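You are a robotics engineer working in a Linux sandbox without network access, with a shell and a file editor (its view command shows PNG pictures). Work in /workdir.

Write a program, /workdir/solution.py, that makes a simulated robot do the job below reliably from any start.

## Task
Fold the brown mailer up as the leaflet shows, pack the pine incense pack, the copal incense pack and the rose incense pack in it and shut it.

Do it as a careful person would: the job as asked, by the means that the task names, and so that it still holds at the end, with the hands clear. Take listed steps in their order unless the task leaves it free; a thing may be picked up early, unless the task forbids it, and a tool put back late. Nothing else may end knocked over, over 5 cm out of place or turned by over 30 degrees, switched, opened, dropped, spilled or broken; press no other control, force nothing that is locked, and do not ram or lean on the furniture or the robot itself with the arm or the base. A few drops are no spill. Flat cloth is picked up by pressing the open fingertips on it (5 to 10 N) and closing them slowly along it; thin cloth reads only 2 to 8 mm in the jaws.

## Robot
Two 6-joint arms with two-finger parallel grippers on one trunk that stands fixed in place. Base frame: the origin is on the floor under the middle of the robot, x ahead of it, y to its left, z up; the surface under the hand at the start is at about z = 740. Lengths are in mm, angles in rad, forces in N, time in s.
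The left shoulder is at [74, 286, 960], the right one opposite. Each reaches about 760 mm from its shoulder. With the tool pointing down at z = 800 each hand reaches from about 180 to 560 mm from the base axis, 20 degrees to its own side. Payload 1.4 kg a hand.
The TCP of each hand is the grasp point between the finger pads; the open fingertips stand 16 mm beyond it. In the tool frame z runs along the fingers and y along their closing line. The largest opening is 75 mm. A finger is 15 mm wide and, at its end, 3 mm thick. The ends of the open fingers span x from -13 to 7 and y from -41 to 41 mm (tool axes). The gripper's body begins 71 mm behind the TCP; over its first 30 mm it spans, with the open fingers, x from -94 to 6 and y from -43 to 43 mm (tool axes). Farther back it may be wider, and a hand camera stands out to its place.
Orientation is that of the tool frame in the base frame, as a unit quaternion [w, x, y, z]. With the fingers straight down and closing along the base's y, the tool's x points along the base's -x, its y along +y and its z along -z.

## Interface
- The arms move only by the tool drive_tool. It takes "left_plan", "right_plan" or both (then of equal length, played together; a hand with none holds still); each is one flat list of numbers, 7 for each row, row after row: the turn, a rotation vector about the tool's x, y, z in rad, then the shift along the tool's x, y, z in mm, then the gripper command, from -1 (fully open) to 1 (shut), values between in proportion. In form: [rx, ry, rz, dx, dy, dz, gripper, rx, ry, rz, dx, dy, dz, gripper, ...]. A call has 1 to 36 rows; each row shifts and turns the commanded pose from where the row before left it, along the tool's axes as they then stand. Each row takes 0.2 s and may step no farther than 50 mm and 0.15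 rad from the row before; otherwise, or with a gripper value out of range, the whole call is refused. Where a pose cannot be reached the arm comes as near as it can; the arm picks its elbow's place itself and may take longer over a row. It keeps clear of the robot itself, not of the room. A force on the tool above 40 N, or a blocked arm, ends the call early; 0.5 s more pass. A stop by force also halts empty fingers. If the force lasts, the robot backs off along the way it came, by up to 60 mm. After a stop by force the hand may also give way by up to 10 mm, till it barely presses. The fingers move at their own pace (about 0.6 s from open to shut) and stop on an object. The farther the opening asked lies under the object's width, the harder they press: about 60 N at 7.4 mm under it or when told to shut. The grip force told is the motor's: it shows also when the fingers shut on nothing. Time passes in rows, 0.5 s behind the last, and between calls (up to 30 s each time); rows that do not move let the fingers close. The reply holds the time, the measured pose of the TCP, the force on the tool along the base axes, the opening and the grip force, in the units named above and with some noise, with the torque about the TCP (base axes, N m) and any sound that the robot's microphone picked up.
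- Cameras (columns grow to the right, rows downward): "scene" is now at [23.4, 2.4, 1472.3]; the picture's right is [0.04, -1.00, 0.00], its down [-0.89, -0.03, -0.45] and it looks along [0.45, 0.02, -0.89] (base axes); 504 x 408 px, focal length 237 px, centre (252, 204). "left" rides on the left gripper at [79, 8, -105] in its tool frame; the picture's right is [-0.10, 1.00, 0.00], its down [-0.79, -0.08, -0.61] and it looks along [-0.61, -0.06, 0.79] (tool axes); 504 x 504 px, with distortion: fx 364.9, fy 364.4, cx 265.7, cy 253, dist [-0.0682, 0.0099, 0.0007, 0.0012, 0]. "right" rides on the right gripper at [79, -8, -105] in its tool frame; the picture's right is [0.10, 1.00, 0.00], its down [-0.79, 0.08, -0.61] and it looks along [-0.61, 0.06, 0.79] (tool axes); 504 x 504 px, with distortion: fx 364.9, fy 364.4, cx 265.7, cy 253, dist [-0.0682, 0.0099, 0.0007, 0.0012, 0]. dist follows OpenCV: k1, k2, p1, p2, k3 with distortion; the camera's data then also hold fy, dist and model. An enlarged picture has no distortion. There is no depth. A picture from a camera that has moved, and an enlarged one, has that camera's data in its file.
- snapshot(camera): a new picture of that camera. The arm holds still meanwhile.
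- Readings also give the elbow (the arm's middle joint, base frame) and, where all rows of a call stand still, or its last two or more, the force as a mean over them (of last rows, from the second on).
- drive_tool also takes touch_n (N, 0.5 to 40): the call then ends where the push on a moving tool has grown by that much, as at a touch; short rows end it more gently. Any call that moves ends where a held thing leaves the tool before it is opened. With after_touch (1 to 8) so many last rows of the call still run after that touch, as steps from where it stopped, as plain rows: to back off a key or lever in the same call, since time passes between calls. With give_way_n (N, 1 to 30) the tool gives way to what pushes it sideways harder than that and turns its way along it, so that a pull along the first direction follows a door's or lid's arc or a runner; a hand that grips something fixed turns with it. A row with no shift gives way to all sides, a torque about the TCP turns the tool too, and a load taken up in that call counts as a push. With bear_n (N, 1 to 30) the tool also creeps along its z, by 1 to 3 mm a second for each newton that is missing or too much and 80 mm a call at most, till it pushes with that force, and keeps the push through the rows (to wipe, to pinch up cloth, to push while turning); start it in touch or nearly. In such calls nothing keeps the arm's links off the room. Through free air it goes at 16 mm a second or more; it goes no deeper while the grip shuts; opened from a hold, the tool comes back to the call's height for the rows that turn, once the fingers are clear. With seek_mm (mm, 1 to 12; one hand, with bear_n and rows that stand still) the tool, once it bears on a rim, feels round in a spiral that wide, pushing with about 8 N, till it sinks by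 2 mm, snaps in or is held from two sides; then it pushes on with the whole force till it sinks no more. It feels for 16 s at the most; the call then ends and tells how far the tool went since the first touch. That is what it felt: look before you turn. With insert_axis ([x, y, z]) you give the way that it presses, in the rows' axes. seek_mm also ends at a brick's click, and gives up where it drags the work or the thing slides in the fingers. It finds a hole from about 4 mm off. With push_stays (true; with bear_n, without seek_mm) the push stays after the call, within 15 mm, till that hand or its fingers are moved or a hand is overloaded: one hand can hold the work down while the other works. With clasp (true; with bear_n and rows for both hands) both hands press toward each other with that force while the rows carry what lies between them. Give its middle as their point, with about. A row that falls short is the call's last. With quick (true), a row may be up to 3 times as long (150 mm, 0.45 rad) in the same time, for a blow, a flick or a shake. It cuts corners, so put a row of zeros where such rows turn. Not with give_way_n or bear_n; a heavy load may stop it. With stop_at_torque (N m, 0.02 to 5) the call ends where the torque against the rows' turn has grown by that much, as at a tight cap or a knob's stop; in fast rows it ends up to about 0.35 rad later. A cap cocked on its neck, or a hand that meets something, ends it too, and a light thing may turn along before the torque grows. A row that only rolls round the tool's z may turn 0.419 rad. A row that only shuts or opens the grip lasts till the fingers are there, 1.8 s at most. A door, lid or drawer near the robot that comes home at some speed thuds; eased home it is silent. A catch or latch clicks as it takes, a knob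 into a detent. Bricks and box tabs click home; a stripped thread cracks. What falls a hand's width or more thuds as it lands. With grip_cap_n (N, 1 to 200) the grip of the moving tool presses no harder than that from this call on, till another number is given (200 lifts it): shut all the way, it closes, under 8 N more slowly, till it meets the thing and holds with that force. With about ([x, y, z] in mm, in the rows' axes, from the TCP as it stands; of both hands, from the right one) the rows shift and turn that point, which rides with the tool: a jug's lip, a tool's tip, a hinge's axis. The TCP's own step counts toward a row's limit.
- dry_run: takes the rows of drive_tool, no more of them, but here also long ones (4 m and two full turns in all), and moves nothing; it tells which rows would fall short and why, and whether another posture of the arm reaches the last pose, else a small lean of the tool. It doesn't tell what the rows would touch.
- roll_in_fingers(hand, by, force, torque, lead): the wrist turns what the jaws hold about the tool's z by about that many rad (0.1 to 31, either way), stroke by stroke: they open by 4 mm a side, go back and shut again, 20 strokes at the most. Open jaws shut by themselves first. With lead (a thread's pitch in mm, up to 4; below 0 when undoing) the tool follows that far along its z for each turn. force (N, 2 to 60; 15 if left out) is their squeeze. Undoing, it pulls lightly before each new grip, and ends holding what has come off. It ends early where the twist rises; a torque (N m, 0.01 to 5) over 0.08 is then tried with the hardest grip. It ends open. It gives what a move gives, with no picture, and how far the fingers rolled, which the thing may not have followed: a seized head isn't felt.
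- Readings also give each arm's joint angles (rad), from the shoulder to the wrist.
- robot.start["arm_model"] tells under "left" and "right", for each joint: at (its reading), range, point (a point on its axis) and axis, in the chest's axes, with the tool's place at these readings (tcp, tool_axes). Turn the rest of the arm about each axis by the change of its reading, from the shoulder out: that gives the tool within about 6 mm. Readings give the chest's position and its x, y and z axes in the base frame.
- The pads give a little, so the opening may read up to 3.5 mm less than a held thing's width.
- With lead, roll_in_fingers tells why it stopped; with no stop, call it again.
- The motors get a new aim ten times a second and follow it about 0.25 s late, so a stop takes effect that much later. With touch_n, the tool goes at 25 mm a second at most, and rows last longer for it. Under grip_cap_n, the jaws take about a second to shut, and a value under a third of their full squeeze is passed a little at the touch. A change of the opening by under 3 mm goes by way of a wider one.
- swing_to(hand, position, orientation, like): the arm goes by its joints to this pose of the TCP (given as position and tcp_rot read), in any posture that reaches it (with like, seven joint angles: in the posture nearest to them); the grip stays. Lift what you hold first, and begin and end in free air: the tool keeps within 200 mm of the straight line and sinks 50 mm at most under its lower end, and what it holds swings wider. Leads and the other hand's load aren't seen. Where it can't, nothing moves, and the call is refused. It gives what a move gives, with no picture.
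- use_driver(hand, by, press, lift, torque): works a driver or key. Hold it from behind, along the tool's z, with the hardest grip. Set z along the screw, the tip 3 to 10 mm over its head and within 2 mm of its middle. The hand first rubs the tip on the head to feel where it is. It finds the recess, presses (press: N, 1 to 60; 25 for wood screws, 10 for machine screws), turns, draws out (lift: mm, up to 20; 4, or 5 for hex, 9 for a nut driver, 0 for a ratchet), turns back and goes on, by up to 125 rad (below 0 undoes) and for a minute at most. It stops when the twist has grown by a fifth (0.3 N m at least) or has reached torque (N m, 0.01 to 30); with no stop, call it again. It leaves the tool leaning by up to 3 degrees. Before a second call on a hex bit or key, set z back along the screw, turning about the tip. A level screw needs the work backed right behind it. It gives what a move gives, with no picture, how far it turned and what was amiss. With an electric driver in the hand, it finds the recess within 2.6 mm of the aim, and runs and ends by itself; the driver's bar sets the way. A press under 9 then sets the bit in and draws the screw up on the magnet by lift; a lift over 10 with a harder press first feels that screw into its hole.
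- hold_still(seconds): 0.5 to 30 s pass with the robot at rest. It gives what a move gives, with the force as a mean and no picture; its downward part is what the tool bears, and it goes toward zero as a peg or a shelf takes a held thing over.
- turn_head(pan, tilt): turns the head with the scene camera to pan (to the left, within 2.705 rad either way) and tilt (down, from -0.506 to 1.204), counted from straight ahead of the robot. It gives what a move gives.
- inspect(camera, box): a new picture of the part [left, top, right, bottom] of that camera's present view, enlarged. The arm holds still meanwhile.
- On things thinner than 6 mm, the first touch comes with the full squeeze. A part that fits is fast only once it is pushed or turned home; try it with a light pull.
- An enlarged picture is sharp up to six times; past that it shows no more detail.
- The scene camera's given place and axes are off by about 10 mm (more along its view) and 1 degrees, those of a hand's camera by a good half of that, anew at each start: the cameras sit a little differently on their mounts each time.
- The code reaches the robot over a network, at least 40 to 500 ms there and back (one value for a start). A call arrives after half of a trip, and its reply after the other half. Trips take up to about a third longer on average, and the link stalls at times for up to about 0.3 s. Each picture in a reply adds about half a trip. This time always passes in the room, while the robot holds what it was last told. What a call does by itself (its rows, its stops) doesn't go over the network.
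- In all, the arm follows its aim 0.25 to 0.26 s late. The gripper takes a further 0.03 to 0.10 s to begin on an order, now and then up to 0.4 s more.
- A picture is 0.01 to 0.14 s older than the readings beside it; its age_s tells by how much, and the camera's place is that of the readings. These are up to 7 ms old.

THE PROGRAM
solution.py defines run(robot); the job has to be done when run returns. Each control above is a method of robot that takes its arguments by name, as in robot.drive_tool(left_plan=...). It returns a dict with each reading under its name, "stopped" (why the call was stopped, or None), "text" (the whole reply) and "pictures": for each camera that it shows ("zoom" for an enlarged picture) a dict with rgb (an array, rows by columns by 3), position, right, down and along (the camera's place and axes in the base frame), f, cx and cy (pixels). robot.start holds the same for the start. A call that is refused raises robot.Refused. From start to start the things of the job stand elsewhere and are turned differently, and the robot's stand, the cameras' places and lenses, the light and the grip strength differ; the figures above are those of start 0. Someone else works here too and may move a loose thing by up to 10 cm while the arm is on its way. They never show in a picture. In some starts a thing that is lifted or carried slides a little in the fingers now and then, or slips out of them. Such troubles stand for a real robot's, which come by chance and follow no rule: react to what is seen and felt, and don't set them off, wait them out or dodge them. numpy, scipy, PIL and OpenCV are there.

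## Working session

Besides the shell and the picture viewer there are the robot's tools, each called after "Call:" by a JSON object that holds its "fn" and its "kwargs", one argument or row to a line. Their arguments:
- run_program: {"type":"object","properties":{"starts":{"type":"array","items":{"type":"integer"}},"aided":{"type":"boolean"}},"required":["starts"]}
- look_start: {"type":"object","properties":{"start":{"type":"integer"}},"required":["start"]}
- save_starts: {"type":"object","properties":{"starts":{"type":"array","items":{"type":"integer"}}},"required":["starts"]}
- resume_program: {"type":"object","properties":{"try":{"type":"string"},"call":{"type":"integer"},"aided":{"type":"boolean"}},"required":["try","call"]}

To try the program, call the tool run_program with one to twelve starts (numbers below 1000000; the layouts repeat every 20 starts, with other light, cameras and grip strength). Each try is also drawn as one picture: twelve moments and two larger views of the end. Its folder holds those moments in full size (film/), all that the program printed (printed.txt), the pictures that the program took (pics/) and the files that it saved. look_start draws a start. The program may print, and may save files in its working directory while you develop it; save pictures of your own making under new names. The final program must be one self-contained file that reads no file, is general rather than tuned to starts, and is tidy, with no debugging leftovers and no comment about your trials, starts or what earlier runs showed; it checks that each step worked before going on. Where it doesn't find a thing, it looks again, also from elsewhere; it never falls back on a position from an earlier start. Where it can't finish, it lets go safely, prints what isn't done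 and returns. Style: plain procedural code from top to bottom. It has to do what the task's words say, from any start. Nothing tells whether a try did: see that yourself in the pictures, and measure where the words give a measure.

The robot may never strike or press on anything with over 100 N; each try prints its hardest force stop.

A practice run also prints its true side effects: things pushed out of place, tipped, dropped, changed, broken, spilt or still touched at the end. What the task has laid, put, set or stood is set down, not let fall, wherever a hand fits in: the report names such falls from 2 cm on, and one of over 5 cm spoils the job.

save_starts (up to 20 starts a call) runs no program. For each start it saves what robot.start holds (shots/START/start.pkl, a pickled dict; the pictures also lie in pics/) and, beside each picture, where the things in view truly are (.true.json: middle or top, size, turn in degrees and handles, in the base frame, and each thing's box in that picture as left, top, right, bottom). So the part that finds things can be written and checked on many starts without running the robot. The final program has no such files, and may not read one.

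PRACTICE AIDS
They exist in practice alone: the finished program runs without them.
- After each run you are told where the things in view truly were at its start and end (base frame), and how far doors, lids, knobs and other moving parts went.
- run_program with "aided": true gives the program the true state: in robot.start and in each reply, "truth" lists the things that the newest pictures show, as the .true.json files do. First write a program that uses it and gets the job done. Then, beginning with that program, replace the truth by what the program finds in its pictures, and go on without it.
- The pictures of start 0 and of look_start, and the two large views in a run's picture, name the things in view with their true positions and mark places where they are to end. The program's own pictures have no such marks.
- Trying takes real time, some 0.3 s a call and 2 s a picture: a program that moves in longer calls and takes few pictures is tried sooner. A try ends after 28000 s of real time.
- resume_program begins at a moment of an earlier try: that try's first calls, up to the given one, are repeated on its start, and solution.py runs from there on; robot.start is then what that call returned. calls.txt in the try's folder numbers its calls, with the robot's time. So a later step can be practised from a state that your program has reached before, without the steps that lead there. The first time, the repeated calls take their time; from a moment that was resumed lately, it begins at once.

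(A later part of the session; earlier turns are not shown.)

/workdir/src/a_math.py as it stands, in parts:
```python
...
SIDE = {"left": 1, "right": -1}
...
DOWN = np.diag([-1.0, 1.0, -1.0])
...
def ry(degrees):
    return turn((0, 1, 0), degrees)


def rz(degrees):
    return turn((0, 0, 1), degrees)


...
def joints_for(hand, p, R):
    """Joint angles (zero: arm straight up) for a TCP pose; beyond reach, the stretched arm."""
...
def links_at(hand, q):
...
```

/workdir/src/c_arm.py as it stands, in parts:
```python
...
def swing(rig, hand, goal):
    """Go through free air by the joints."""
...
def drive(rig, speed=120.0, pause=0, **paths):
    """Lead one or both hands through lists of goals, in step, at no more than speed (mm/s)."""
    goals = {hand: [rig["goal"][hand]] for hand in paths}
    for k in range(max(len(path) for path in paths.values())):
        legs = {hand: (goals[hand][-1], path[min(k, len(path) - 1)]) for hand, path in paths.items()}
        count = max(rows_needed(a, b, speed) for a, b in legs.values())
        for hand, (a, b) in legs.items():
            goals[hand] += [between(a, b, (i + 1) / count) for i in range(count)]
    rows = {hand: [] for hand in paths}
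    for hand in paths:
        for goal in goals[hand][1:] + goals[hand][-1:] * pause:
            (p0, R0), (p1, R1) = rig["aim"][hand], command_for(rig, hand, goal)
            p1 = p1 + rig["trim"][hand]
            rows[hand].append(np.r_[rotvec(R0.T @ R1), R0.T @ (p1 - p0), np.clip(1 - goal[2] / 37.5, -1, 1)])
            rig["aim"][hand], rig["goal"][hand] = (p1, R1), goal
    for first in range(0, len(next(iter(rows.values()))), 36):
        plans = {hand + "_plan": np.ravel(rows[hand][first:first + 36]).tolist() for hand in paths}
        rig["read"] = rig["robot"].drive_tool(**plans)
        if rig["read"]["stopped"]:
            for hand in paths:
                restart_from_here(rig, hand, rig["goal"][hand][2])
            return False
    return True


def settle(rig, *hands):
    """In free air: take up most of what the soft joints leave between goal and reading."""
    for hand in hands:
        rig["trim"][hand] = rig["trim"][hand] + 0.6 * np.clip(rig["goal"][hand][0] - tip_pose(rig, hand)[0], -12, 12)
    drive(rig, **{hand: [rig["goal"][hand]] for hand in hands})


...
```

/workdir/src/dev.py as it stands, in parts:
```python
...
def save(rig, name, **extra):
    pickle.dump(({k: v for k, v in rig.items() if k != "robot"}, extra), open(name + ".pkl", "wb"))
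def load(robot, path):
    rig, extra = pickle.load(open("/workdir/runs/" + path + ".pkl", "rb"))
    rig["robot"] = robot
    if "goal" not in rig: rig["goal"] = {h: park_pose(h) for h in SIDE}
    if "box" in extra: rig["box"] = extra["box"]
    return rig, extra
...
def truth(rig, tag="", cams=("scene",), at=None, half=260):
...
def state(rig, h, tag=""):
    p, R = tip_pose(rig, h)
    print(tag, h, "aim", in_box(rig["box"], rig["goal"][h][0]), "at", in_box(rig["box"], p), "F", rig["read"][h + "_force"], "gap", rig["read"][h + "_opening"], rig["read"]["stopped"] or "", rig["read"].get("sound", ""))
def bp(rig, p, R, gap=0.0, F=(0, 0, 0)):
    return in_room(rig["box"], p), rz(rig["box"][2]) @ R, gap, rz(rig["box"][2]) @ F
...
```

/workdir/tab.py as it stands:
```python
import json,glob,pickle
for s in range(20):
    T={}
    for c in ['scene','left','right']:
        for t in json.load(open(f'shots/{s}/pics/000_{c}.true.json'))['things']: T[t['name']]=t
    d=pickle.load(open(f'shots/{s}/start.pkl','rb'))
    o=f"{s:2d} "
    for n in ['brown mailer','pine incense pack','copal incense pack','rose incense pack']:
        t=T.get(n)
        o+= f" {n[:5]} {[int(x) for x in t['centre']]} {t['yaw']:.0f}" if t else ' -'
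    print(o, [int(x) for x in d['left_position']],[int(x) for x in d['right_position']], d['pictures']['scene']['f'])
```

```bash
cd /workdir && cat src/b_see.py; cat mk.sh mont.py; ls runs; ls start0/pics
```

```text
# ---------------------------------------------------------------- pictures

def view_of(picture):
    """A picture as a camera (place p, axes R, lens) with its brightness and colour maps."""
    rgb = picture["rgb"].astype(np.float32)
    soft = np.log(cv2.GaussianBlur(rgb, (0, 0), 1.2) + 4)
    red, warm = soft[..., 0] - soft[..., 1], soft[..., 0] - soft[..., 2]
    brown = (warm > np.percentile(warm, 88)) & (soft[..., 0] > 3.5)
    return {"p": np.array(picture["position"], float),
            "R": np.c_[picture["right"], picture["down"], picture["along"]],
            "f": vec(picture["f"], picture.get("fy", picture["f"])),
            "c": vec(picture["cx"], picture["cy"]) - 0.5,
            "dist": picture.get("dist", np.zeros(5)),
            "rgb": picture["rgb"],
            "light": np.log(cv2.GaussianBlur(rgb[..., 0], (0, 0), 0.6) + 25),
            "red": red - np.median(red[brown]),
            "warm": warm - np.median(warm[brown])}


def project(view, points):
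    d = (points - view["p"]) @ view["R"]
    depth = np.maximum(d[..., 2], 1.0)
    x, y = np.clip(d[..., 0] / depth, -1.5, 1.5), np.clip(d[..., 1] / depth, -1.5, 1.5)
    k1, k2, p1, p2 = view["dist"][:4]
    r = x * x + y * y
    k = 1 + k1 * r + k2 * r * r
    bent = np.stack([x * k + 2 * p1 * x * y + p2 * (r + 2 * x * x),
                     y * k + p1 * (r + 2 * y * y) + 2 * p2 * x * y], -1)
    return bent * view["f"] + view["c"]


def rays(view, pixels):
    lens = np.array([[view["f"][0], 0, view["c"][0]], [0, view["f"][1], view["c"][1]], [0, 0, 1]])
    flat = cv2.undistortPoints(np.asarray(pixels, float).reshape(-1, 1, 2), lens, np.asarray(view["dist"], float))[:, 0]
    return np.c_[flat, np.ones(len(flat))] @ view["R"].T


def on_plane(view, pixels, z):
    d = rays(view, pixels)
    return view["p"] + d * ((z - view["p"][2]) / d[:, 2:])


def sample(image, pixels, outside=np.nan):
    return map_coordinates(image, [pixels[..., 1], pixels[..., 0]], order=1, cval=outside)


def shifted(view, x):
    """The view with its camera turned by x[:3] and moved by x[3:]."""
    return dict(view, R=rot(x[:3]) @ view["R"], p=view["p"] + x[3:6])


def card_map(view):
    """+1 where a pixel is card brown, -1 where it is table green, 0 elsewhere."""
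    card = (view["red"] > -0.12) & (view["warm"] > -0.2)
    return card.astype(np.float32) - (view["red"] < -0.29)


# ---------------------------------------------------------------- the flat blank
# Box axes: x from the front wall to the lid, y to the left, z up, origin under the floor's middle.

CARD = 3.0
HALF_OUTLINE = np.array([
    (-118.5, 11), (-118.5, 110), (-116.5, 110), (-116, 128), (-101.5, 153), (-55, 153), (-51.5, 149.5),
    (-49, 155), (-49, 184.4), (-44.8, 184.4), (-42, 260), (42, 260), (44.8, 184.4), (49, 184.4), (49, 155),
    (51.5, 149.5), (55, 153), (101.5, 153), (116, 128), (116.5, 110), (121.5, 110), (124.5, 117),
    (132.5, 133.5), (144.5, 149.5), (160, 164), (182, 164), (203.5, 102), (210.6, 102), (210.6, 97.5),
    (255, 97), (265, 94.3), (272.5, 87), (275.5, 77), (275.5, 0)])


def outline_points(step=5.0):
    """Points on the top edge of the flat blank, and their outward normals."""
    points, normals = [], []
    for a, b in zip(HALF_OUTLINE[:-1], HALF_OUTLINE[1:]):
        length = np.linalg.norm(b - a)
        tx, ty = (b - a) / length
        for s in np.arange(3, length - 2.9, step) if length > 9 else ():
            x, y = a + vec(tx, ty) * s
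            if y < 259 or abs(x) > 13:
                points += [(x, y, CARD), (x, -y, CARD)]
                normals += [(-ty, tx, 0), (-ty, -tx, 0)]
    return np.array(points), np.array(normals)


def in_room(box, points):
    """Box coordinates to the room's, for a box at (x, y, turn)."""
    return np.asarray(points, float) @ rz(box[2]).T + (box[0], box[1], TABLE)


def in_box(box, points):
    return (np.asarray(points, float) - (box[0], box[1], TABLE)) @ rz(box[2])


def outline_edges(view, box, reach):
    """Where the blank's outline meets the table in the picture: points, pixels and normals."""
    local, outward = outline_points()
    points, outward = in_room(box, local), outward @ rz(box[2]).T
    at = project(view, points)
    along = unit(project(view, points + np.cross((0, 0, 1), outward)) - at + 1e-9)
    across = project(view, points + outward) - at
    across = unit(across - along * (across * along).sum(1, keepdims=True) + 1e-9)
    steps = np.arange(-reach - 5, reach + 5.1, 0.5)
    line = at[:, None] + across[:, None] * steps[None, :, None]
    light, kind = np.exp(sample(view["light"], line)), sample(card_map(view), line, 0)
    drop = np.nan_to_num(light[:, 9:-11] - light[:, 11:-9])
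    fits = np.where((kind[:, 3:-17] > 0.5) & (kind[:, 20:] < -0.5), drop, 0)
    rows, best = np.arange(len(at)), fits.argmax(1)
    found = (fits[rows, best] > 6) & (best > 0) & (best < drop.shape[1] - 1)
    best = np.clip(best, 1, drop.shape[1] - 2)
    a, b, c = drop[rows, best - 1], drop[rows, best], drop[rows, best + 1]
    offset = steps[10:-10][best] + 0.5 * np.clip(0.5 * (a - c) / np.minimum(a - 2 * b + c, -1e-6), -1, 1)
    return local[found], (at + across * offset[:, None])[found], across[found]


def edge_misses(view, box, edges):
    local, pixels, across = edges
    return ((project(view, in_room(box, local)) - pixels) * across).sum(1)


def outline_score(view, kinds, box, margin=7):
    local, outward = outline_points(12)
    inner, outer = in_room(box, local - margin * outward), in_room(box, local + margin * outward)
    return (sample(kinds, project(view, inner), 0) - sample(kinds, project(view, outer), 0)).mean() / 2


def search_blank(view):
    """Rough place of the flat blank in a view from above, and how well it matches."""
    xs, ys = np.arange(0, 900, 4.0), np.arange(-600, 600, 4.0)
    grid = np.stack(np.broadcast_arrays(xs[None], ys[:, None], TABLE), -1)
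    kinds = sample(card_map(view), project(view, grid), 0).astype(np.float32)
    whole = np.r_[HALF_OUTLINE, HALF_OUTLINE[::-1] * (1, -1)]
    best = (-1, None)
    for degrees in range(-50, 51, 2):
        shape = np.zeros((161, 161), np.uint8)
        cv2.fillPoly(shape, [np.round(whole @ rz(degrees)[:2, :2].T / 4 + 80).astype(np.int32)], 1)
        rim = cv2.dilate(shape, np.ones((9, 9), np.uint8)) - shape
        core = shape - cv2.erode(shape, np.ones((9, 9), np.uint8))
        match = cv2.filter2D(kinds, -1, (core / core.sum() - rim / rim.sum()).astype(np.float32) / 2,
                             borderType=cv2.BORDER_CONSTANT)
        row, column = np.unravel_index(match.argmax(), match.shape)
        if match[row, column] > best[0]:
            best = (match[row, column], vec(xs[column], ys[row], degrees))
    return best


def fit_blank(view, box, reaches=(12, 6, 3)):
    """Place of the flat blank seen by a camera whose pose is known, and the number of matching points."""
    for reach in reaches:
        edges = outline_edges(view, box, reach)
        if len(edges[0]) < 20:
            return box, 0
        box = least_squares(lambda b: edge_misses(view, b, edges), box, loss="cauchy", f_scale=reach / 5).x
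    return box, int((abs(edge_misses(view, box, edges)) < 1).sum())


def fit_camera(view, box, rough):
    """Edges of the blank in a view whose camera pose is uncertain; None if they don't match."""
    x = np.zeros(6)
    if rough:
        local, outward = outline_points(10)
        pair = in_room(box, np.stack([local - 6 * outward, local + 6 * outward]))
        kinds, best = card_map(view), -np.inf
        moves = np.stack(np.meshgrid(*[np.arange(-72, 73, 4.0)] * 2), -1).reshape(-1, 1, 1, 2)
        for roll in np.radians(np.arange(-10, 11, 2.5)):
            seen = sample(kinds, project(shifted(view, np.r_[view["R"][:, 2] * roll, 0, 0, 0]), pair) + moves, 0)
            score = (seen[:, 0] - seen[:, 1]).sum(1)
            if score.max() > best:
                best, (du, dv) = score.max(), moves[score.argmax(), 0, 0] / view["f"]
                x[:3] = view["R"] @ (0.9 * dv, -0.9 * du, roll)
    for reach in (16, 10, 5, 3, 3):
        edges = outline_edges(shifted(view, x), box, reach)
        if len(edges[0]) < 40:
            return None
        x = least_squares(lambda x: np.r_[edge_misses(shifted(view, x), box, edges), x[:3] * 3 * reach, x[3:] * reach / 60],
                          x, loss="cauchy", f_scale=reach / 6, x_scale=[0.01] * 3 + [3] * 3).x
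    close = abs(edge_misses(shifted(view, x), box, edges)) < 1
    return (x, tuple(part[close] for part in edges)) if close.sum() >= 40 and close.mean() > 0.7 else None

#!/bin/bash
cd /workdir; cat src/[a-z]_*.py src/dev.py $1 > solution.py; python3 -m py_compile solution.py
import sys,glob
from PIL import Image, ImageDraw
def mont(files,out,cols=3,scale=1.0,label=True):
    ims=[Image.open(x).convert('RGB') for x in files]
    w=int(max(m.width for m in ims)*scale);h=int(max(m.height for m in ims)*scale)
    rows=(len(ims)+cols-1)//cols
    W=Image.new('RGB',(w*cols,h*rows))
    for i,m in enumerate(ims):
        m=m.resize((int(m.width*scale),int(m.height*scale)),Image.LANCZOS)
        if label:
            d=ImageDraw.Draw(m); t=files[i].split('/')[-1][:-4]; d.rectangle([0,0,6*len(t)+4,12],fill=(0,0,0)); d.text((2,0),t,fill=(255,255,0))
        W.paste(m,((i%cols)*w,(i//cols)*h))
    W.save(out)
if __name__=='__main__':
    cols=int(sys.argv[1]);sc=float(sys.argv[2])
    mont(sys.argv[3:],'/workdir/pics/a.png',cols,sc)
002_start1
003_start3
004_start3
005_start3
006_start0
006_start3
007_start0
007_start3
008_start3
009_start3
010_start3
011_start3
012_start3
013_start3
000_left.json
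000_left.png
000_right.json
000_right.png
000_scene.json
000_scene.png
```

View /workdir/start0/pics/000_scene.png

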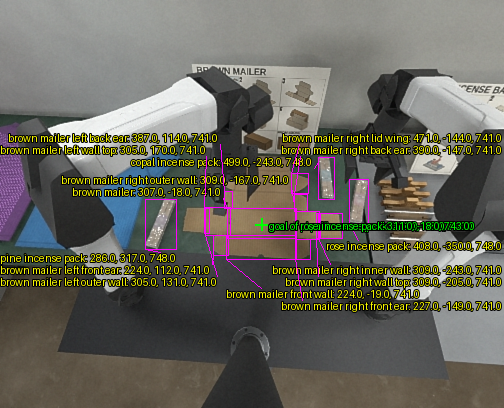

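```bash
cd /workdir && cat e.py | head -60; python3 tab.py | head -30; ls runs/007_start3 runs/007_start3/pics | head -30; ls pics
```

```text
import re
def run(robot):
    rig, ex = load(robot, "007_start3/cal")
    rng = np.random.default_rng(1); out = []
    def dry(h, poses, g):
        p0, R0 = rig["aim"][h]; rows = []
        for p, R in poses:
            rows += list(rotvec(R0.T @ R)) + list(R0.T @ (p - p0)) + [g]; p0, R0 = p, R
        return robot.dry_run(**{h + "_plan": [float(x) for x in rows]})["text"]
    def rnd(h, lo, hi):
        while True:
            R = rot(rng.uniform(-1, 1, 3) * (.7, .7, 0)) @ rz(rng.uniform(-130, 130)) @ DOWN; p = rng.uniform(lo, hi)
            if reach_margin(h, p, R) > .15 and R[2, 2] < -.6: return p, R
    for k in range(24):
        if k == 12: drive(rig, **{h: [rig["goal"][h][:2] + (0.0, NO_FORCE)] for h in SIDE})
        p, R = rnd("left", (300, -20, 850), (430, 120, 870))
        try: swing(rig, "left", (p, R, 0, NO_FORCE))
        except robot.Refused: continue
        pl, Rl = rig["aim"]["left"]
        for j in range(12):
            p, R = rnd("right", pl + (-100, -230, -50), pl + (100, -200, 30))
            d = vec(0, 6.5, 0)
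            t = dry("right", [(p + d * i, R) for i in range(36)], -1 if k < 12 else 1)
            m = re.search(r"\(row (\d+): ([^;]*)", t)
            if m and int(m.group(1)) > 1: out.append((pl, Rl, p + d * (int(m.group(1)) - 1.5), R, 75 * (k < 12), m.group(2)))
    swing(rig, "left", park_pose("left"))
    for j in range(60):
        p, R = rnd("right", (370, -150, 760), (390, 20, 900))
        d = vec(-7, 0, 0)
        t = dry("right", [(p + d * i, R) for i in range(36)], 1)
        m = re.search(r"\(row (\d+): ([^;]*)", t)
        if m and int(m.group(1)) > 1: out.append((None, None, p + d * (int(m.group(1)) - 1.5), R, 0, m.group(2)))
    pickle.dump(out, open("clear.pkl", "wb")); print(len(out))
 0  brown [307, -18, 741] -89 pine  [286, 317, 748] -98 copal [499, -243, 748] -89 rose  [408, -350, 748] 74 [266, 61, 997] [360, -271, 951] 237.4
 1  brown [293, 69, 741] -98 pine  [364, 391, 748] -75 copal [475, -159, 748] -84 rose  [424, -254, 748] 80 [307, 133, 951] [323, -83, 951] 261.8
 2  brown [278, -76, 741] -118 pine  [237, 232, 748] -112 copal [495, -312, 748] 92 rose  [464, -369, 748] -91 [270, 46, 993] [345, -295, 951] 208.5
 3  brown [362, -10, 741] -93 pine  [450, 313, 748] -72 copal [530, -226, 748] -79 rose  [392, -311, 748] -89 [346, 493, 949] [375, -245, 951] 194.7
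 4  brown [353, -4, 741] -89 pine  [460, 311, 748] -107 copal [556, -210, 748] -102 rose  [509, -299, 748] 102 [255, 94, 1019] [309, -546, 951] 218.0
 5  brown [337, 71, 741] -64 pine  [410, 349, 748] -62 copal [548, -174, 748] -74 rose  [443, -265, 748] -85 [339, 200, 951] [314, -108, 951] 232.9
 6  brown [357, 61, 741] -95 pine  [392, 395, 748] -60 copal [500, -152, 748] -90 rose  [519, -214, 748] -89 [343, 198, 951] [346, -501, 951] 243.5
 7  brown [365, 4, 741] -93 pine  [396, 336, 748] -79 copal [611, -210, 748] -64 rose  [531, -310, 748] 91 [253, 99, 1014] [251, -476, 1012] 210.4
 8  brown [307, 23, 741] -80 pine  [469, 274, 748] -106 copal [509, -173, 748] -78 rose  [535, -290, 748] 65 [301, 146, 1006] [306, -131, 951] 243.0
 9  brown [303, -95, 741] -90 pine  [250, 259, 748] -83 copal [486, -298, 748] -96 rose  [450, -368, 748] -91 [271, 32, 951] [316, -236, 951] 253.9
10  brown [315, -61, 741] -88 pine  [275, 279, 748] -88 copal [514, -308, 748] -92 rose  [418, -365, 748] -91 [269, 48, 981] [320, -276, 1015] 195.7
11  brown [309, 12, 741] -75 pine  [444, 289, 748] -70 copal [556, -207, 748] -87 rose  [500, -268, 748] -91 [248, 112, 1022] [252, -475, 975] 193.0
12  brown [238, -99, 741] -86 pine  [351, 266, 748] -86 copal [463, -284, 748] -71 rose  [450, -368, 748] -91 [272, 25, 952] [316, -317, 1021] 230.0
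13  brown [332, -113, 741] -110 pine  [321, 211, 748] -79 copal [483, -364, 748] -94 rose  [507, -431, 748] 93 [271, -6, 978] [378, -320, 951] 254.2
14  brown [305, 37, 741] -86 pine  [347, 356, 748] -111 copal [481, -186, 748] -91 rose  [399, -271, 748] -93 [299, 143, 998] [309, -121, 951] 204.7
15  brown [265, -24, 741] -95 pine  [282, 323, 748] -89 copal [509, -244, 748] -74 rose  [450, -318, 748] -91 [261, 75, 1017] [324, -223, 951] 227.5
16  brown [318, -62, 741] -79 pine  [409, 241, 748] -53 copal [547, -207, 748] -81 rose  [613, -298, 748] 102 [267, 52, 951] [230, -495, 1002] 205.0
17  brown [315, -191, 741] -76 pine  [414, 185, 748] -110 copal [526, -356, 748] -90 rose  [563, -463, 748] 71 [272, 9, 952] [289, -358, 1023] 226.9
18  brown [314, 29, 741] -79 pine  [361, 328, 748] -89 copal [570, -182, 748] -103 rose  [576, -272, 748] 101 [256, 89, 1001] [260, -467, 1002] 236.3
19  brown [312, -91, 741] -89 pine  [390, 238, 748] -112 copal [543, -291, 748] -92 rose  [519, -360, 748] -81 [273, 22, 952] [293, -263, 1006] 219.6
runs/007_start3:
cal.pkl
calls.txt
film
film.png
pics
printed.txt
solution.py

runs/007_start3/pics:
000_left.json
000_left.png
000_right.json
000_right.png
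000_scene.json
000_scene.png
002_scene.json
002_scene.png
003_zoom.json
003_zoom.png
004_zoom.json
004_zoom.png
005_zoom.json
005_zoom.png
006_zoom.json
006_zoom.png
009_left.json
009_left.png
013_left.json
013_left.png
a.png
all_scene.png
b.png
f00.png
f05.png
f10.png
f15.png
f20.png
f25.png
f30.png
f35.png
f40.png
f45.png
rect.png
s1.png
s2.png
s3.png
s4.png
t0.png
t1.png
t2.png
t3.png
t4.png
t5.png
t6.png
t7.png
```

```bash
cd /workdir && ls runs/002_start1/pics runs/003_start3/pics | head -60; python3 - <<'E'
import json,glob
d=json.load(open('shots/3/pics/000_scene.true.json')) if glob.glob('shots/3/pics/000_scene.true.json') else None
print(glob.glob('shots/3/*')+glob.glob('shots/3/pics/*'))
import pprint
if d:
    for t in (d if isinstance(d,list) else d.get('things',d)): print(t)
E
```

```text
runs/002_start1/pics:
000_left.json
000_left.png
000_right.json
000_right.png
000_scene.json
000_scene.png

runs/003_start3/pics:
000_left.json
000_left.png
000_right.json
000_right.png
000_scene.json
000_scene.png
002_scene.json
002_scene.png
003_zoom.json
003_zoom.png
004_zoom.json
004_zoom.png
005_zoom.json
005_zoom.png
006_zoom.json
006_zoom.png
007_zoom.json
007_zoom.png
008_zoom.json
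008_zoom.png
['shots/3/start.pkl', 'shots/3/pics', 'shots/3/pics/000_scene.png', 'shots/3/pics/000_left.json', 'shots/3/pics/000_left.png', 'shots/3/pics/000_scene.json', 'shots/3/pics/000_scene.true.json', 'shots/3/pics/000_right.true.json', 'shots/3/pics/000_right.png', 'shots/3/pics/000_left.true.json', 'shots/3/pics/000_right.json']
{'name': 'brown mailer', 'centre': [362.0, -10.0, 741.0], 'size': [226.0, 95.0, 3.0], 'yaw': -93.0, 'tilt': 0, 'foot_top_z': [740.0, 743.0], 'box': [222, 212, 277, 234]}
{'name': 'pine incense pack', 'centre': [450.0, 313.0, 748.0], 'size': [36.0, 172.0, 16.0], 'yaw': -72.0, 'tilt': 0, 'foot_top_z': [740.0, 756.0], 'box': [169, 187, 184, 222]}
{'name': 'brown mailer inside', 'top': [366.0, -10.0, 743.0], 'size': [182.0, 68.0], 'yaw': -93.0}
{'name': 'copal incense pack', 'centre': [530.0, -226.0, 748.0], 'size': [36.0, 172.0, 16.0], 'yaw': -79.0, 'tilt': 0, 'foot_top_z': [740.0, 756.0], 'box': [287, 174, 307, 205]}
{'name': 'rose incense pack', 'centre': [392.0, -311.0, 748.0], 'size': [36.0, 172.0, 16.0], 'yaw': -89.0, 'tilt': 0, 'foot_top_z': [740.0, 756.0], 'box': [313, 197, 330, 235]}
{'name': 'brown mailer right inner wall', 'centre': [352.0, -236.0, 741.0], 'handles': [[350.0, -263.0, 741.0]], 'moves': 'turns', 'axis': [-1.0, 0.05, 0.0], 'pivot': [353.0, -201.0, 741.0], 'now': -0.0, 'shut_open': [90.0, 0.0], 'box': [295, 215, 313, 235]}
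{'name': 'brown mailer right wall top', 'centre': [353.0, -198.0, 741.0], 'moves': 'turns', 'axis': [-1.0, 0.05, 0.0], 'pivot': [353.0, -194.0, 741.0], 'now': -0.0, 'shut_open': [90.0, 0.0]}
{'name': 'brown mailer right outer wall', 'centre': [355.0, -159.0, 741.0], 'moves': 'turns', 'axis': [-1.0, 0.05, 0.0], 'pivot': [357.0, -123.0, 741.0], 'now': -0.0, 'shut_open': [90.0, 0.0], 'box': [277, 213, 295, 236]}
{'name': 'brown mailer right back ear', 'centre': [437.0, -145.0, 741.0], 'handles': [[433.0, -159.0, 741.0]], 'moves': 'turns', 'axis': [-1.0, 0.05, 0.0], 'pivot': [440.0, -124.0, 741.0], 'now': 0.0, 'shut_open': [90.0, 0.0], 'box': [276, 200, 286, 213]}
{'name': 'brown mailer right front ear', 'centre': [275.0, -137.0, 741.0], 'handles': [[277.0, -152.0, 741.0]], 'moves': 'turns', 'axis': [-1.0, 0.05, 0.0], 'pivot': [273.0, -116.0, 741.0], 'now': -0.0, 'shut_open': [90.0, 0.0], 'box': [277, 235, 288, 251]}
{'name': 'brown mailer right lid wing', 'centre': [519.0, -145.0, 741.0], 'handles': [[525.0, -174.0, 741.0]], 'moves': 'turns', 'axis': [-1.0, 0.05, 0.0], 'pivot': [520.0, -120.0, 741.0], 'now': 0.0, 'shut_open': [90.0, 0.0], 'box': [273, 184, 287, 199]}
{'name': 'mould wall', 'centre': [377.0, -455.0, 763.0], 'size': [180.0, 4.0, 30.0], 'yaw': -90.0, 'tilt': 0, 'foot_top_z': [748.0, 778.0], 'box': [334, 215, 379, 219]}
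{'name': 'blue t-shirt', 'centre': [489.0, 640.0, 742.0], 'corners': [[229.0, 822.0, 742.0], [229.0, 458.0, 743.0], [616.0, 365.0, 743.0], [616.0, 915.0, 743.0]], 'top_z': 747.0, 'own_corners': [[229.0, 822.0, 742.0], [229.0, 458.0, 743.0], [616.0, 365.0, 743.0], [616.0, 915.0, 743.0]], 'lies_open': 1.0, 'neck': [713.0, 640.0, 742.0], 'box': [60, 157, 173, 256]}
{'name': 'mould wall', 'centre': [346.0, -455.0, 763.0], 'size': [180.0, 4.0, 30.0], 'yaw': -90.0, 'tilt': 0, 'foot_top_z': [748.0, 778.0], 'box': [336, 221, 381, 226]}
{'name': 'mould wall', 'centre': [408.0, -455.0, 763.0], 'size': [180.0, 4.0, 30.0], 'yaw': -90.0, 'tilt': 0, 'foot_top_z': [748.0, 778.0], 'box': [332, 208, 377, 212]}
{'name': 'mould wall', 'centre': [315.0, -455.0, 763.0], 'size': [180.0, 4.0, 30.0], 'yaw': -90.0, 'tilt': 0, 'foot_top_z': [748.0, 778.0], 'box': [337, 229, 380, 233]}
```

Call:
{"fn": "look_start", "kwargs": {
  "start": 3
}}

```text
time: 0.0
left_position: [346.8, 493.7, 949.7]
left_tcp_rot: [0.001, -0.002, 1.0, 0.006]
left_force: [-0.2, -0.1, -0.1]
left_ft_torque: [-0.02, 0.0, -0.03]
left_opening: 75.1
left_grasp_force: 0.0
left_joint angles: [-0.525, 0.428, 0.0, 1.424, 1.283, 1.581, -0.522]
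left_elbow: [172.0, 365.0, 1200.0]
right_position: [375.3, -245.4, 951.2]
right_tcp_rot: [-0.001, 0.0, 1.0, 0.002]
right_force: [-0.2, 0.3, -0.6]
right_ft_torque: [-0.01, 0.02, -0.01]
right_opening: 75.1
right_grasp_force: 0.0
right_joint angles: [0.15, 0.356, 0.0, 1.518, 1.269, 1.567, 0.15]
right_elbow: [171.0, -282.9, 1207.1]
chest position: [-0.1, -0.0, 960.1]
chest axes: [[1.0, 0.0, 0.0], [0.0, 1.0, 0.0], [0.0, 0.0, 1.0]]
head pan, tilt: [0.003, 1.044]
pictures: runs/014_start3/pics/000_scene.png, runs/014_start3/pics/000_right.png, runs/014_start3/pics/000_left.png
```

```bash
cd /workdir && python3 mont.py 3 1 runs/003_start3/pics/00[3-8]_zoom.png
```

```text
(no output)
```

View /workdir/pics/a.png

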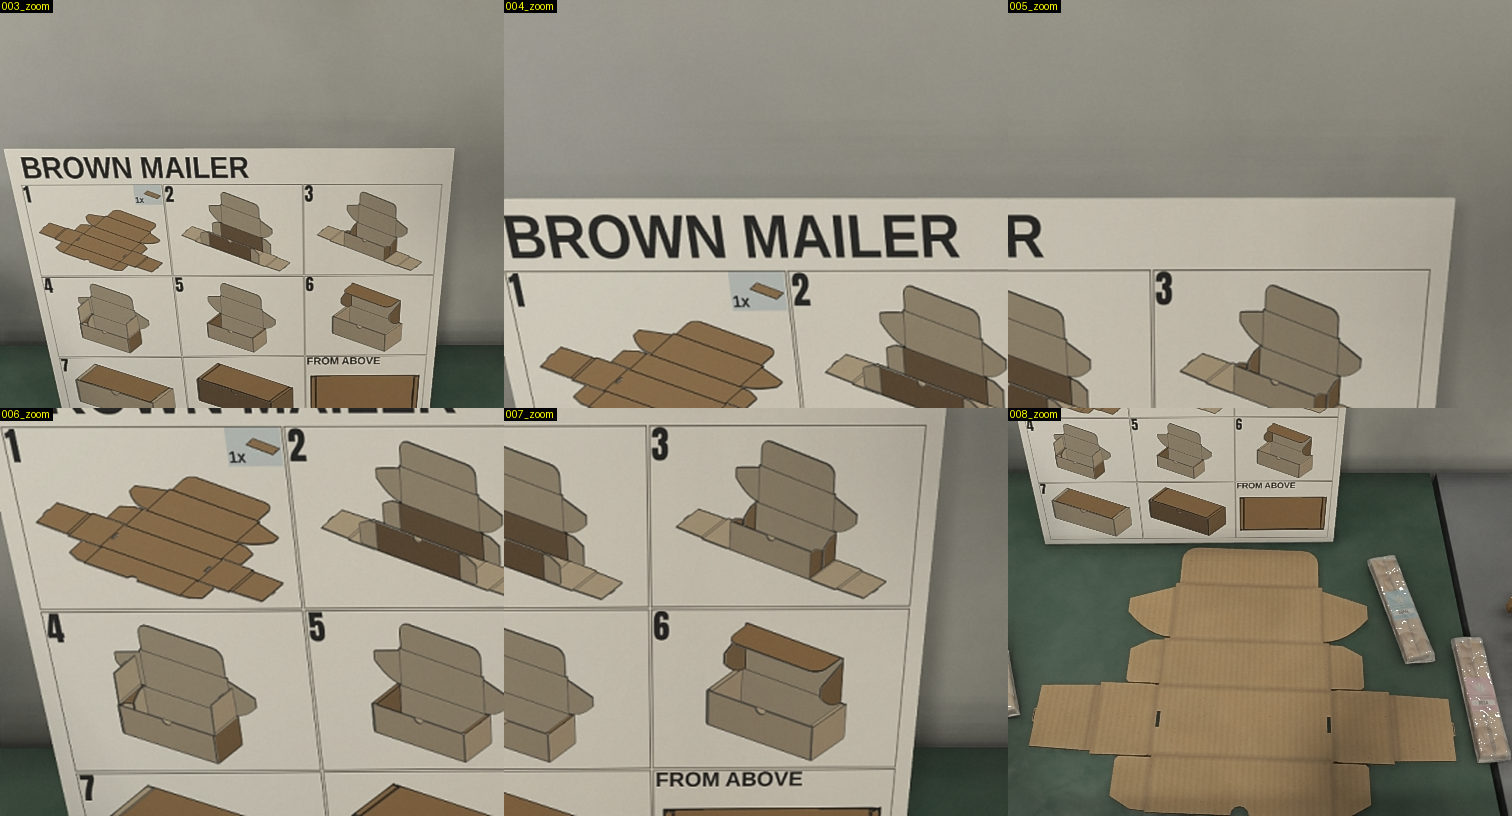

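```bash
cd /workdir && python3 - <<'E'
import pickle, collections, numpy as np
D=pickle.load(open('runs/013_start3/clear.pkl','rb'))
print(collections.Counter((d[0] is None,d[4],d[5][:90]) for d in D).most_common(30))
E
grep -n "" runs/012_start3/printed.txt | tail -20 | cut -c1-400
```

```text
[((False, 75, 'the arm would meet the other arm'), 85), ((False, 0, 'the arm would meet the other arm'), 75), ((True, 0, "the arm would meet the robot's body"), 46), ((False, 75, 'joint 6 at its end (1 is at the shoulder)'), 7), ((False, 0, 'joint 6 at its end (1 is at the shoulder)'), 7), ((False, 75, 'joint 4 at its end (1 is at the shoulder)'), 5), ((False, 0, 'joint 4 at its end (1 is at the shoulder)'), 4), ((True, 0, 'joint 6 at its end (1 is at the shoulder)'), 3), ((False, 0, 'joint 4, 6 at its end (1 is at the shoulder)'), 1)]
10:   !! right hand out of reach, approached as far as the arm can: row 1 (row 1: the arm would meet the other arm; short by 8.0 mm and 0.035 rad)
11: right aim [-121.  -35.    1.] at [-120.2  -59.7  129.1] F [-0.7, -1.0, -0.9] gap 0.0  
12:   !! right hand out of reach, approached as far as the arm can: row 1 (row 1: the arm would meet the other arm; short by 8.0 mm and 0.035 rad)
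13: right aim [-121.  -35.    1.] at [-120.2  -59.7  129.1] F [-0.6, -0.7, -0.6] gap 0.0  
14:push |  | ([362.0, -10.0, 741.0], -93.0, 0)
15:   !! right hand out of reach, approached as far as the arm can: row 1 (row 1: the arm would meet the other arm; short by 5.0 mm and 0.0 rad)
16: right aim [-121.  -35.    4.] at [-120.2  -59.7  129.1] F [-0.5, -1.1, -0.1] gap 0.0  
17:up |  | ([362.0, -10.0, 741.0], -93.0, 0)
18:   !! right hand out of reach, approached as far as the arm can: row 1 (row 1: the arm would meet the other arm; short by 4.0 mm and 0.0 rad)
19: right aim [-121.  -35.    8.] at [-120.1  -59.7  129.1] F [-0.5, -0.8, 1.1] gap 0.0  
20:up |  | ([362.0, -10.0, 741.0], -93.0, 0)
21:   !! right hand out of reach, approached as far as the arm can: row 1 (row 1: the arm would meet the other arm; short by 4.0 mm and 0.0 rad)
22: right aim [-121.  -35.   12.] at [-120.1  -59.7  129.1] F [-0.4, -0.6, -0.1] gap 0.0  
23:up |  | ([362.0, -10.0, 741.0], -93.0, 0)
24:   !! right hand out of reach, approached as far as the arm can: row 1 (row 1: the arm would meet the other arm; short by 4.0 mm and 0.0 rad)
25: right aim [-121.  -35.   20.] at [-120.1  -59.7  129.1] F [-1.2, -0.3, 0.3] gap 0.0  
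26:up |  | ([362.0, -10.0, 741.0], -93.0, 0)
27:   !! right hand out of reach, approached as far as the arm can: row 1 (row 1: the arm would meet the other arm; short by 5.0 mm and 0.0 rad)
28: right aim [-121.  -35.   30.] at [-120.1  -59.6  129.1] F [0.0, -0.1, -0.3] gap 0.0  
29:up |  | ([362.0, -10.0, 741.0], -93.0, 0)
```

```bash
cd /workdir && cat > clr.py <<'E'
import pickle, numpy as np
exec(open('src/a_math.py').read())
def segdist(A0,A1,B0,B1):
    # all pairs
    d1=(A1-A0)[:,None]; d2=(B1-B0)[None]; r=A0[:,None]-B0[None]
    a=(d1*d1).sum(-1)+1e-9; e=(d2*d2).sum(-1)+1e-9; f=(d2*r).sum(-1); c=(d1*r).sum(-1); b=(d1*d2).sum(-1)
    s=np.clip((b*f-c*e)/(a*e-b*b+1e-6),0,1); t=np.clip((b*s+f)/e,0,1); s=np.clip((b*t-c)/a,0,1)
    return np.linalg.norm(r+d1*s[...,None]-d2*t[...,None],axis=-1)
# name, link(5=tool frame), a, b, r
def caps(hand,gap):
    s=SIDE[hand]; g=gap/2
    L=[]
    for k in(-1,1):
        L+=[('fs',6,(2,k*(g+2),14),(-2,k*(g+10),-55),5),('fb',6,(-3,k*(g+2),14),(-70,k*(g+10),-62),6),('fbase',6,(-10,k*(g+14),-65),(-78,k*(g+14),-65),14)]
    L+=[('rail1',6,(-8,-30,-86),(-8,30,-86),15),('rail2',6,(-80,-30,-86),(-80,30,-86),15),('motor',6,(-44,0,-105),(-44,0,-150),30),
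        ('stalk',6,(-10,0,-130),(80,8*s,-118),8),('cam',6,(85,8*s,-113),(85,8*s,-113),18),
        ('j5',3,(-10,0,583),(-90,0,583),32),('l4',3,(-80,0,583),(-40,0,509),28),('j4',2,(-40,-25,509),(-40,25,509),32),('fore',2,(-40,0,509),(-40,0,310),28),
        ('j3',1,(20,-30,264),(20,30,264),38),('upper',1,(20,0,0),(20,0,264),32)]
    return L
def world(hand,p,R,L):
    links=links_at(hand,joints_for(hand,p,R))+[(R,p)]
    A=np.array([links[l][1]+links[l][0]@a for _,l,a,b,r in L]);B=np.array([links[l][1]+links[l][0]@b for _,l,a,b,r in L])
    return A,B,np.array([c[4] for c in L],float)
if __name__=='__main__':
    D=[d for d in pickle.load(open('runs/013_start3/clear.pkl','rb')) if 'other arm' in d[5]]
    import collections
    out=collections.defaultdict(list)
    for pl,Rl,pr,Rr,g,_ in D:
        La,Lb=caps('left',g),caps('right',g)
        a=world('left',pl,Rl,La);b=world('right',pr,Rr,Lb)
        d=segdist(a[0],a[1],b[0],b[1])-a[2][:,None]-b[2][None]
        i,j=np.unravel_index(d.argmin(),d.shape)
        out[tuple(sorted((La[i][0],Lb[j][0])))].append(round(d.min()))
    for k,v in sorted(out.items(),key=lambda kv:-len(kv[1])): print(k,sorted(v))
E
python3 clr.py
```

```text
('fbase', 'rail2') [-29, -28, -27, -27, -25, -19, -17, -17, -16, -11, -10, -9, -5, -5, -4, 1, 4, 9, 9, 14]
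('cam', 'j5') [-12, -9, -6, 0, 2, 4, 6, 7, 8, 8, 8, 10, 13, 14, 15, 17]
('fbase', 'fbase') [-26, -25, -25, -24, -22, -21, -20, -18, -16, -12, -8, -1, 0, 0, 11]
('j5', 'j5') [3, 9, 13, 16, 16, 16, 18, 19, 24, 25, 26, 26, 33]
('j5', 'rail2') [-4, -3, -2, 0, 2, 2, 5, 13, 14, 15, 17]
('fbase', 'motor') [-36, -33, -31, -31, -27, -22, -20, -20]
('fbase', 'j5') [-2, 3, 6, 6, 8, 18, 28, 29]
('rail1', 'rail2') [-27, -26, -21, -9, -4, 8, 8, 15]
('cam', 'stalk') [-20, -17, -13, -8, -6, -2]
('fb', 'rail2') [-20, -19, -15, -14, -13, -10]
('rail2', 'rail2') [-18, -18, -9, 4, 5]
('j4', 'j5') [11, 14, 15, 16, 16]
('cam', 'motor') [-42, -23, -12, -8]
('fb', 'fbase') [-15, -14, -13, -8]
('cam', 'rail2') [-21, -17, -14, -5]
('fbase', 'rail1') [-22, -22, -16, 13]
('cam', 'fbase') [-20, -11, -10, 9]
('j5', 'rail1') [5, 11, 19, 25]
('fbase', 'fs') [-18, -18, -12]
('j4', 'j4') [19, 19]
('fb', 'rail1') [-19, -3]
('fs', 'motor') [-7]
('fs', 'rail1') [-18]
('fbase', 'stalk') [-14]
('cam', 'rail1') [2]
('rail2', 'stalk') [-22]
('j4', 'rail2') [7]
('j5', 'stalk') [14]
('fs', 'rail2') [-9]
```

```bash
cd /workdir && cat > clrfit.py <<'E'
from clr import *
D=[d for d in pickle.load(open('runs/013_start3/clear.pkl','rb')) if 'other arm' in d[5]]
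# params
P0=dict(fx0=0,fz0=10,fx1=-20,fz1=-60,fy1=8,fr=8, bx=-60,bz=-55,br=8, rx=-44,rdx=22,ry=15,rz=-86,rr=24, mr=32,mz=-150, cx=85,cz=-113,cr=20,sr=10,sx=-10,sz=-130, j5a=-10,j5b=-90,j5r=40, l4r=30,j4r=40,j4y=25,forer=30)
names=list(P0); x0=np.array([P0[k] for k in names],float)
def mk(hand,gap,P):
    s=SIDE[hand]; g=gap/2; L=[]
    for k in(-1,1):
        L+=[('fs',6,(P['fx0'],k*(g+2),P['fz0']),(P['fx1'],k*(g+P['fy1']),P['fz1']),P['fr']),('fb',6,(P['fx0'],k*(g+2),P['fz0']),(P['bx'],k*(g+P['fy1']),P['bz']),P['br']),
            ('rail',6,(P['rx']+k*P['rdx'],-P['ry'],P['rz']),(P['rx']+k*P['rdx'],P['ry'],P['rz']),P['rr'])]
    L+=[('motor',6,(-44,0,-100),(-44,0,P['mz']),P['mr']),('stalk',6,(P['sx'],0,P['sz']),(P['cx'],8*s,P['cz']),P['sr']),('cam',6,(P['cx'],8*s,P['cz']),(P['cx'],8*s,P['cz']),P['cr']),
        ('j5',3,(P['j5a'],0,583),(P['j5b'],0,583),P['j5r']),('l4',3,(-80,0,583),(-40,0,509),P['l4r']),('j4',2,(-40,-P['j4y'],509),(-40,P['j4y'],509),P['j4r']),('fore',2,(-40,0,509),(-40,0,310),P['forer'])]
    return L
LK=[(links_at('left',joints_for('left',pl,Rl))+[(Rl,pl)],links_at('right',joints_for('right',pr,Rr))+[(Rr,pr)],g) for pl,Rl,pr,Rr,g,_ in D]
def W(links,L):
    return np.array([links[l][1]+links[l][0]@a for _,l,a,b,r in L]),np.array([links[l][1]+links[l][0]@b for _,l,a,b,r in L]),np.array([c[4] for c in L],float)
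def res(x,show=False):
    P=dict(zip(names,x)); Ls={(h,g):mk(h,g,P) for h in SIDE for g in (0,75)}; o=[];nm=[]
    for a,b,g in LK:
        a=W(a,Ls['left',g]);b=W(b,Ls['right',g]); d=segdist(a[0],a[1],b[0],b[1])-a[2][:,None]-b[2][None]; o.append(d.min())
        i,j=np.unravel_index(d.argmin(),d.shape); nm.append(tuple(sorted((Ls['left',g][i][0],Ls['right',g][j][0]))))
    if show:
        import collections; out=collections.defaultdict(list)
        for n,v in zip(nm,o): out[n].append(round(v))
        for k,v in sorted(out.items(),key=lambda kv:-len(kv[1])): print(k,sorted(v))
    return np.r_[np.array(o)/3,(x-x0)/15]
r=least_squares(res,x0,loss='soft_l1',diff_step=None,x_scale=10,max_nfev=40)
print({k:round(v) for k,v in zip(names,r.x)}); res(r.x,True)
E
time python3 clrfit.py
```

```text
{'fx0': -27, 'fz0': 23, 'fx1': -13, 'fz1': -64, 'fy1': 37, 'fr': 4, 'bx': -90, 'bz': -61, 'br': -1, 'rx': -56, 'rdx': 38, 'ry': 28, 'rz': -88, 'rr': 1, 'mr': -9, 'mz': -150, 'cx': 78, 'cz': -115, 'cr': 19, 'sr': 1, 'sx': 0, 'sz': -141, 'j5a': -46, 'j5b': -108, 'j5r': 33, 'l4r': 30, 'j4r': 42, 'j4y': 11, 'forer': 36}
('j5', 'j5') [-11, -9, -8, -8, -8, -8, -7, -7, -6, -5, -4, -4, -4, -4, -3, -3, -3, -2, -2, -2, -1, -1, -1, 0, 0, 0, 0, 1, 1, 1, 1, 1, 2, 2, 2, 2, 2, 3, 3, 4, 5, 5, 6, 6, 10, 10, 10, 11, 12, 14]
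('cam', 'j5') [-4, -3, -2, -2, -2, -2, -2, -1, 0, 1, 1, 1, 1, 2, 2, 3, 3, 3, 5, 6, 6, 9]
('j4', 'j5') [-5, -4, -3, -3, -3, -1, -1, -1, 0, 0, 0, 0, 2, 2, 2, 2, 5, 6, 12]
('fb', 'j5') [-8, -7, -6, -4, -4, -4, -2, 1, 1, 4, 5, 6, 23]
('j5', 'rail') [-11, -9, -4, -3, -2, 0, 0, 0, 1, 2, 10, 19]
('fs', 'fs') [-6, -2, -1, 0, 0, 1, 11]
('fb', 'fs') [-2, -1, -1, -1, 0, 0, 3]
('fs', 'rail') [-4, -1, 1, 1]
('fs', 'j5') [-2, 1, 3, 5]
('fb', 'rail') [1, 1, 1, 2]
('cam', 'stalk') [-17, -1, 0]
('cam', 'rail') [-8, -6, 0]
('j5', 'l4') [-2, 2]
('rail', 'rail') [0, 4]
('cam', 'fb') [-10, 0]
('j5', 'stalk') [-1, 6]
('cam', 'fs') [5]
('fore', 'j4') [0]
('fb', 'fb') [2]
('cam', 'motor') [0]
real	0m24.600s
user	0m24.474s
sys	0m0.053s
```

```bash
cd /workdir && python3 - <<'E'
s=open('src/c_arm.py').read()
s=s.replace('''        if rig["read"]["stopped"]:
            for hand in paths:''','''        if rig["read"]["stopped"] or "out of reach" in rig["read"]["text"]:
            for hand in paths:''')
open('src/c_arm.py','w').write(s)
E
cat > e.py <<'E'
def run(robot):
    rig, ex = load(robot, "007_start3/cal")
    B = lambda *a, **k: bp(rig, *a, **k)
    RL = ry(13) @ DOWN
    swing(rig, "left", B((75, -10, 60), RL, 75.))
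    drive(rig, left=[B((75, -10, 12), RL, 75.)]); settle(rig, "left")
    drive(rig, speed=60, left=[B((75, -10, 3), RL, 75.), B((75, -10, 3), RL, 75., (0, 0, -18))])
    state(rig, "left")
    RR = ry(-20) @ rz(90) @ DOWN
    swing(rig, "right", B((-135, -30, 70), RR, 0.))
    drive(rig, right=[B((-130, -30, 12), RR, 0.)]); settle(rig, "right"); state(rig, "right")
    drive(rig, speed=40, right=[B((-128, -30, 1), RR, 0., (0, 0, -1.5))]); state(rig, "right")
    drive(rig, speed=40, right=[B((-120, -30, 1), RR, 0., (6, 0, -1))]); state(rig, "right")
    truth(rig, "push")
    for z in (4, 8, 14):
        drive(rig, speed=40, right=[B((-120, -30, z), RR, 0., (6, 0, 0))]); state(rig, "right")
        truth(rig, "up", cams=("scene", "right"))
    save(rig, "s")
E
./mk.sh e.py
```

```text
(no output)
```

Call:
{"fn": "resume_program", "kwargs": {
  "try": "007_start3",
  "call": 188,
  "aided": true
}}

```text
start 3: the program crashed; ended at 174 s after 1 calls; force stops 0; side effects: none; picture: runs/015_start3/film.png
truly, at the start (base frame, mm): brown mailer middle [362.0, -10.0, 741.0], turned -93.0 degrees; pine incense pack middle [450.0, 313.0, 748.0], turned -72.0 degrees; brown mailer inside top [366.0, -10.0, 743.0], turned -93.0 degrees; copal incense pack middle [530.0, -226.0, 748.0], turned -79.0 degrees; rose incense pack middle [392.0, -311.0, 748.0], turned -89.0 degrees; brown mailer right inner wall middle [352.0, -236.0, 741.0], turned to -0.0 degrees (shut 90.0, open 0.0); brown mailer right wall top middle [353.0, -198.0, 741.0], turned to -0.0 degrees (shut 90.0, open 0.0); brown mailer right outer wall middle [355.0, -159.0, 741.0], turned to -0.0 degrees (shut 90.0, open 0.0); brown mailer right back ear middle [437.0, -145.0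, 741.0], turned to 0.0 degrees (shut 90.0, open 0.0); brown mailer right front ear middle [275.0, -137.0, 741.0], turned to -0.0 degrees (shut 90.0, open 0.0); brown mailer right lid wing middle [519.0, -145.0, 741.0], turned to 0.0 degrees (shut 90.0, open 0.0); mould wall middle [377.0, -455.0, 763.0], turned -90.0 degrees; blue t-shirt middle [489.0, 640.0, 742.0], its own corners (two of the hem, then the upper outer ends) [[229.0, 822.0, 742.0], [229.0, 458.0, 743.0], [616.0, 365.0, 743.0], [616.0, 915.0, 743.0]], the middle of its top edge [713.0, 640.0, 742.0], 100% lying open; mould wall middle [346.0, -455.0, 763.0], turned -90.0 degrees; mould wall middle [408.0, -455.0, 763.0], turned -90.0 degrees; mould wall middle [315.0, -455.0, 763.0], turned -90.0 degrees
truly, at the end (base frame, mm): brown mailer middle [362.0, -10.0, 741.0], turned -93.0 degrees; pine incense pack middle [450.0, 313.0, 748.0], turned -72.0 degrees; brown mailer inside top [366.0, -10.0, 743.0], turned -93.0 degrees; copal incense pack middle [530.0, -226.0, 748.0], turned -79.0 degrees; rose incense pack middle [392.0, -311.0, 748.0], turned -89.0 degrees; mould wall middle [315.0, -455.0, 763.0], turned -90.0 degrees; mould wall middle [346.0, -455.0, 763.0], turned -90.0 degrees; mould wall middle [377.0, -455.0, 763.0], turned -90.0 degrees; mould wall middle [408.0, -455.0, 763.0], turned -90.0 degrees; rammer middle [446.0, -455.0, 771.0], turned -90.0 degrees; parts rack middle [420.0, -455.0, 749.0], turned -90.0 degrees; rammer middle [486.0, -455.0, 771.0], turned -90.0 degrees; brown mailer left inner wall middle [372.0, 215.0, 741.0], turned to -0.0 degrees (shut 90.0, open 0.0); rammer middle [526.0, -455.0, 771.0], turned -90.0 degrees; brown mailer right inner wall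 middle [352.0, -236.0, 741.0], turned to -0.0 degrees (shut 90.0, open 0.0); brown mailer left wall top middle [370.0, 177.0, 741.0], turned to -0.0 degrees (shut 90.0, open 0.0)
truly, parts that move: brown mailer right inner wall turns from 90 (shut) to 0 (open) degrees: -0 at the start, -0 to -0 on the way, -0 at the end; brown mailer right wall top turns from 90 (shut) to 0 (open) degrees: -0 at the start, -0 to -0 on the way, -0 at the end; brown mailer right outer wall turns from 90 (shut) to 0 (open) degrees: -0 at the start, -0 to -0 on the way, -0 at the end; brown mailer right back ear turns from 90 (shut) to 0 (open) degrees: 0 at the start, 0 to 0 on the way, 0 at the end; brown mailer right front ear turns from 90 (shut) to 0 (open) degrees: -0 at the start, -0 to -0 on the way, -0 at the end; brown mailer right lid wing turns from 90 (shut) to 0 (open) degrees: 0 at the start, 0 to 0 on the way, 0 at the end; brown mailer left inner wall turns from 90 (shut) to 0 (open) degrees: -0 at the start, -0 to -0 on the way, -0 at the end; brown mailer left wall top turns from 90 (shut) to 0 (open) degrees: -0 at the start, -0 to -0 on the way, -0 at the end
Traceback (most recent call last):
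  File "solution.py", line 631, in run
    swing(rig, "left", B((75, -10, 60), RL, 75.))
    ~~~~~^^^^^^^^^^^^^^^^^^^^^^^^^^^^^^^^^^^^^^^^
  File "solution.py", line 453, in swing
    rig["read"] = rig["robot"].swing_to(hand=hand, position=p.tolist(), orientation=vec(w, x, y, z).tolist(),
                  ~~~~~~~~~~~~~~~~~~~~~^^^^^^^^^^^^^^^^^^^^^^^^^^^^^^^^^^^^^^^^^^^^^^^^^^^^^^^^^^^^^^^^^^^^^^
Refused: it found no way there; nothing moved
```

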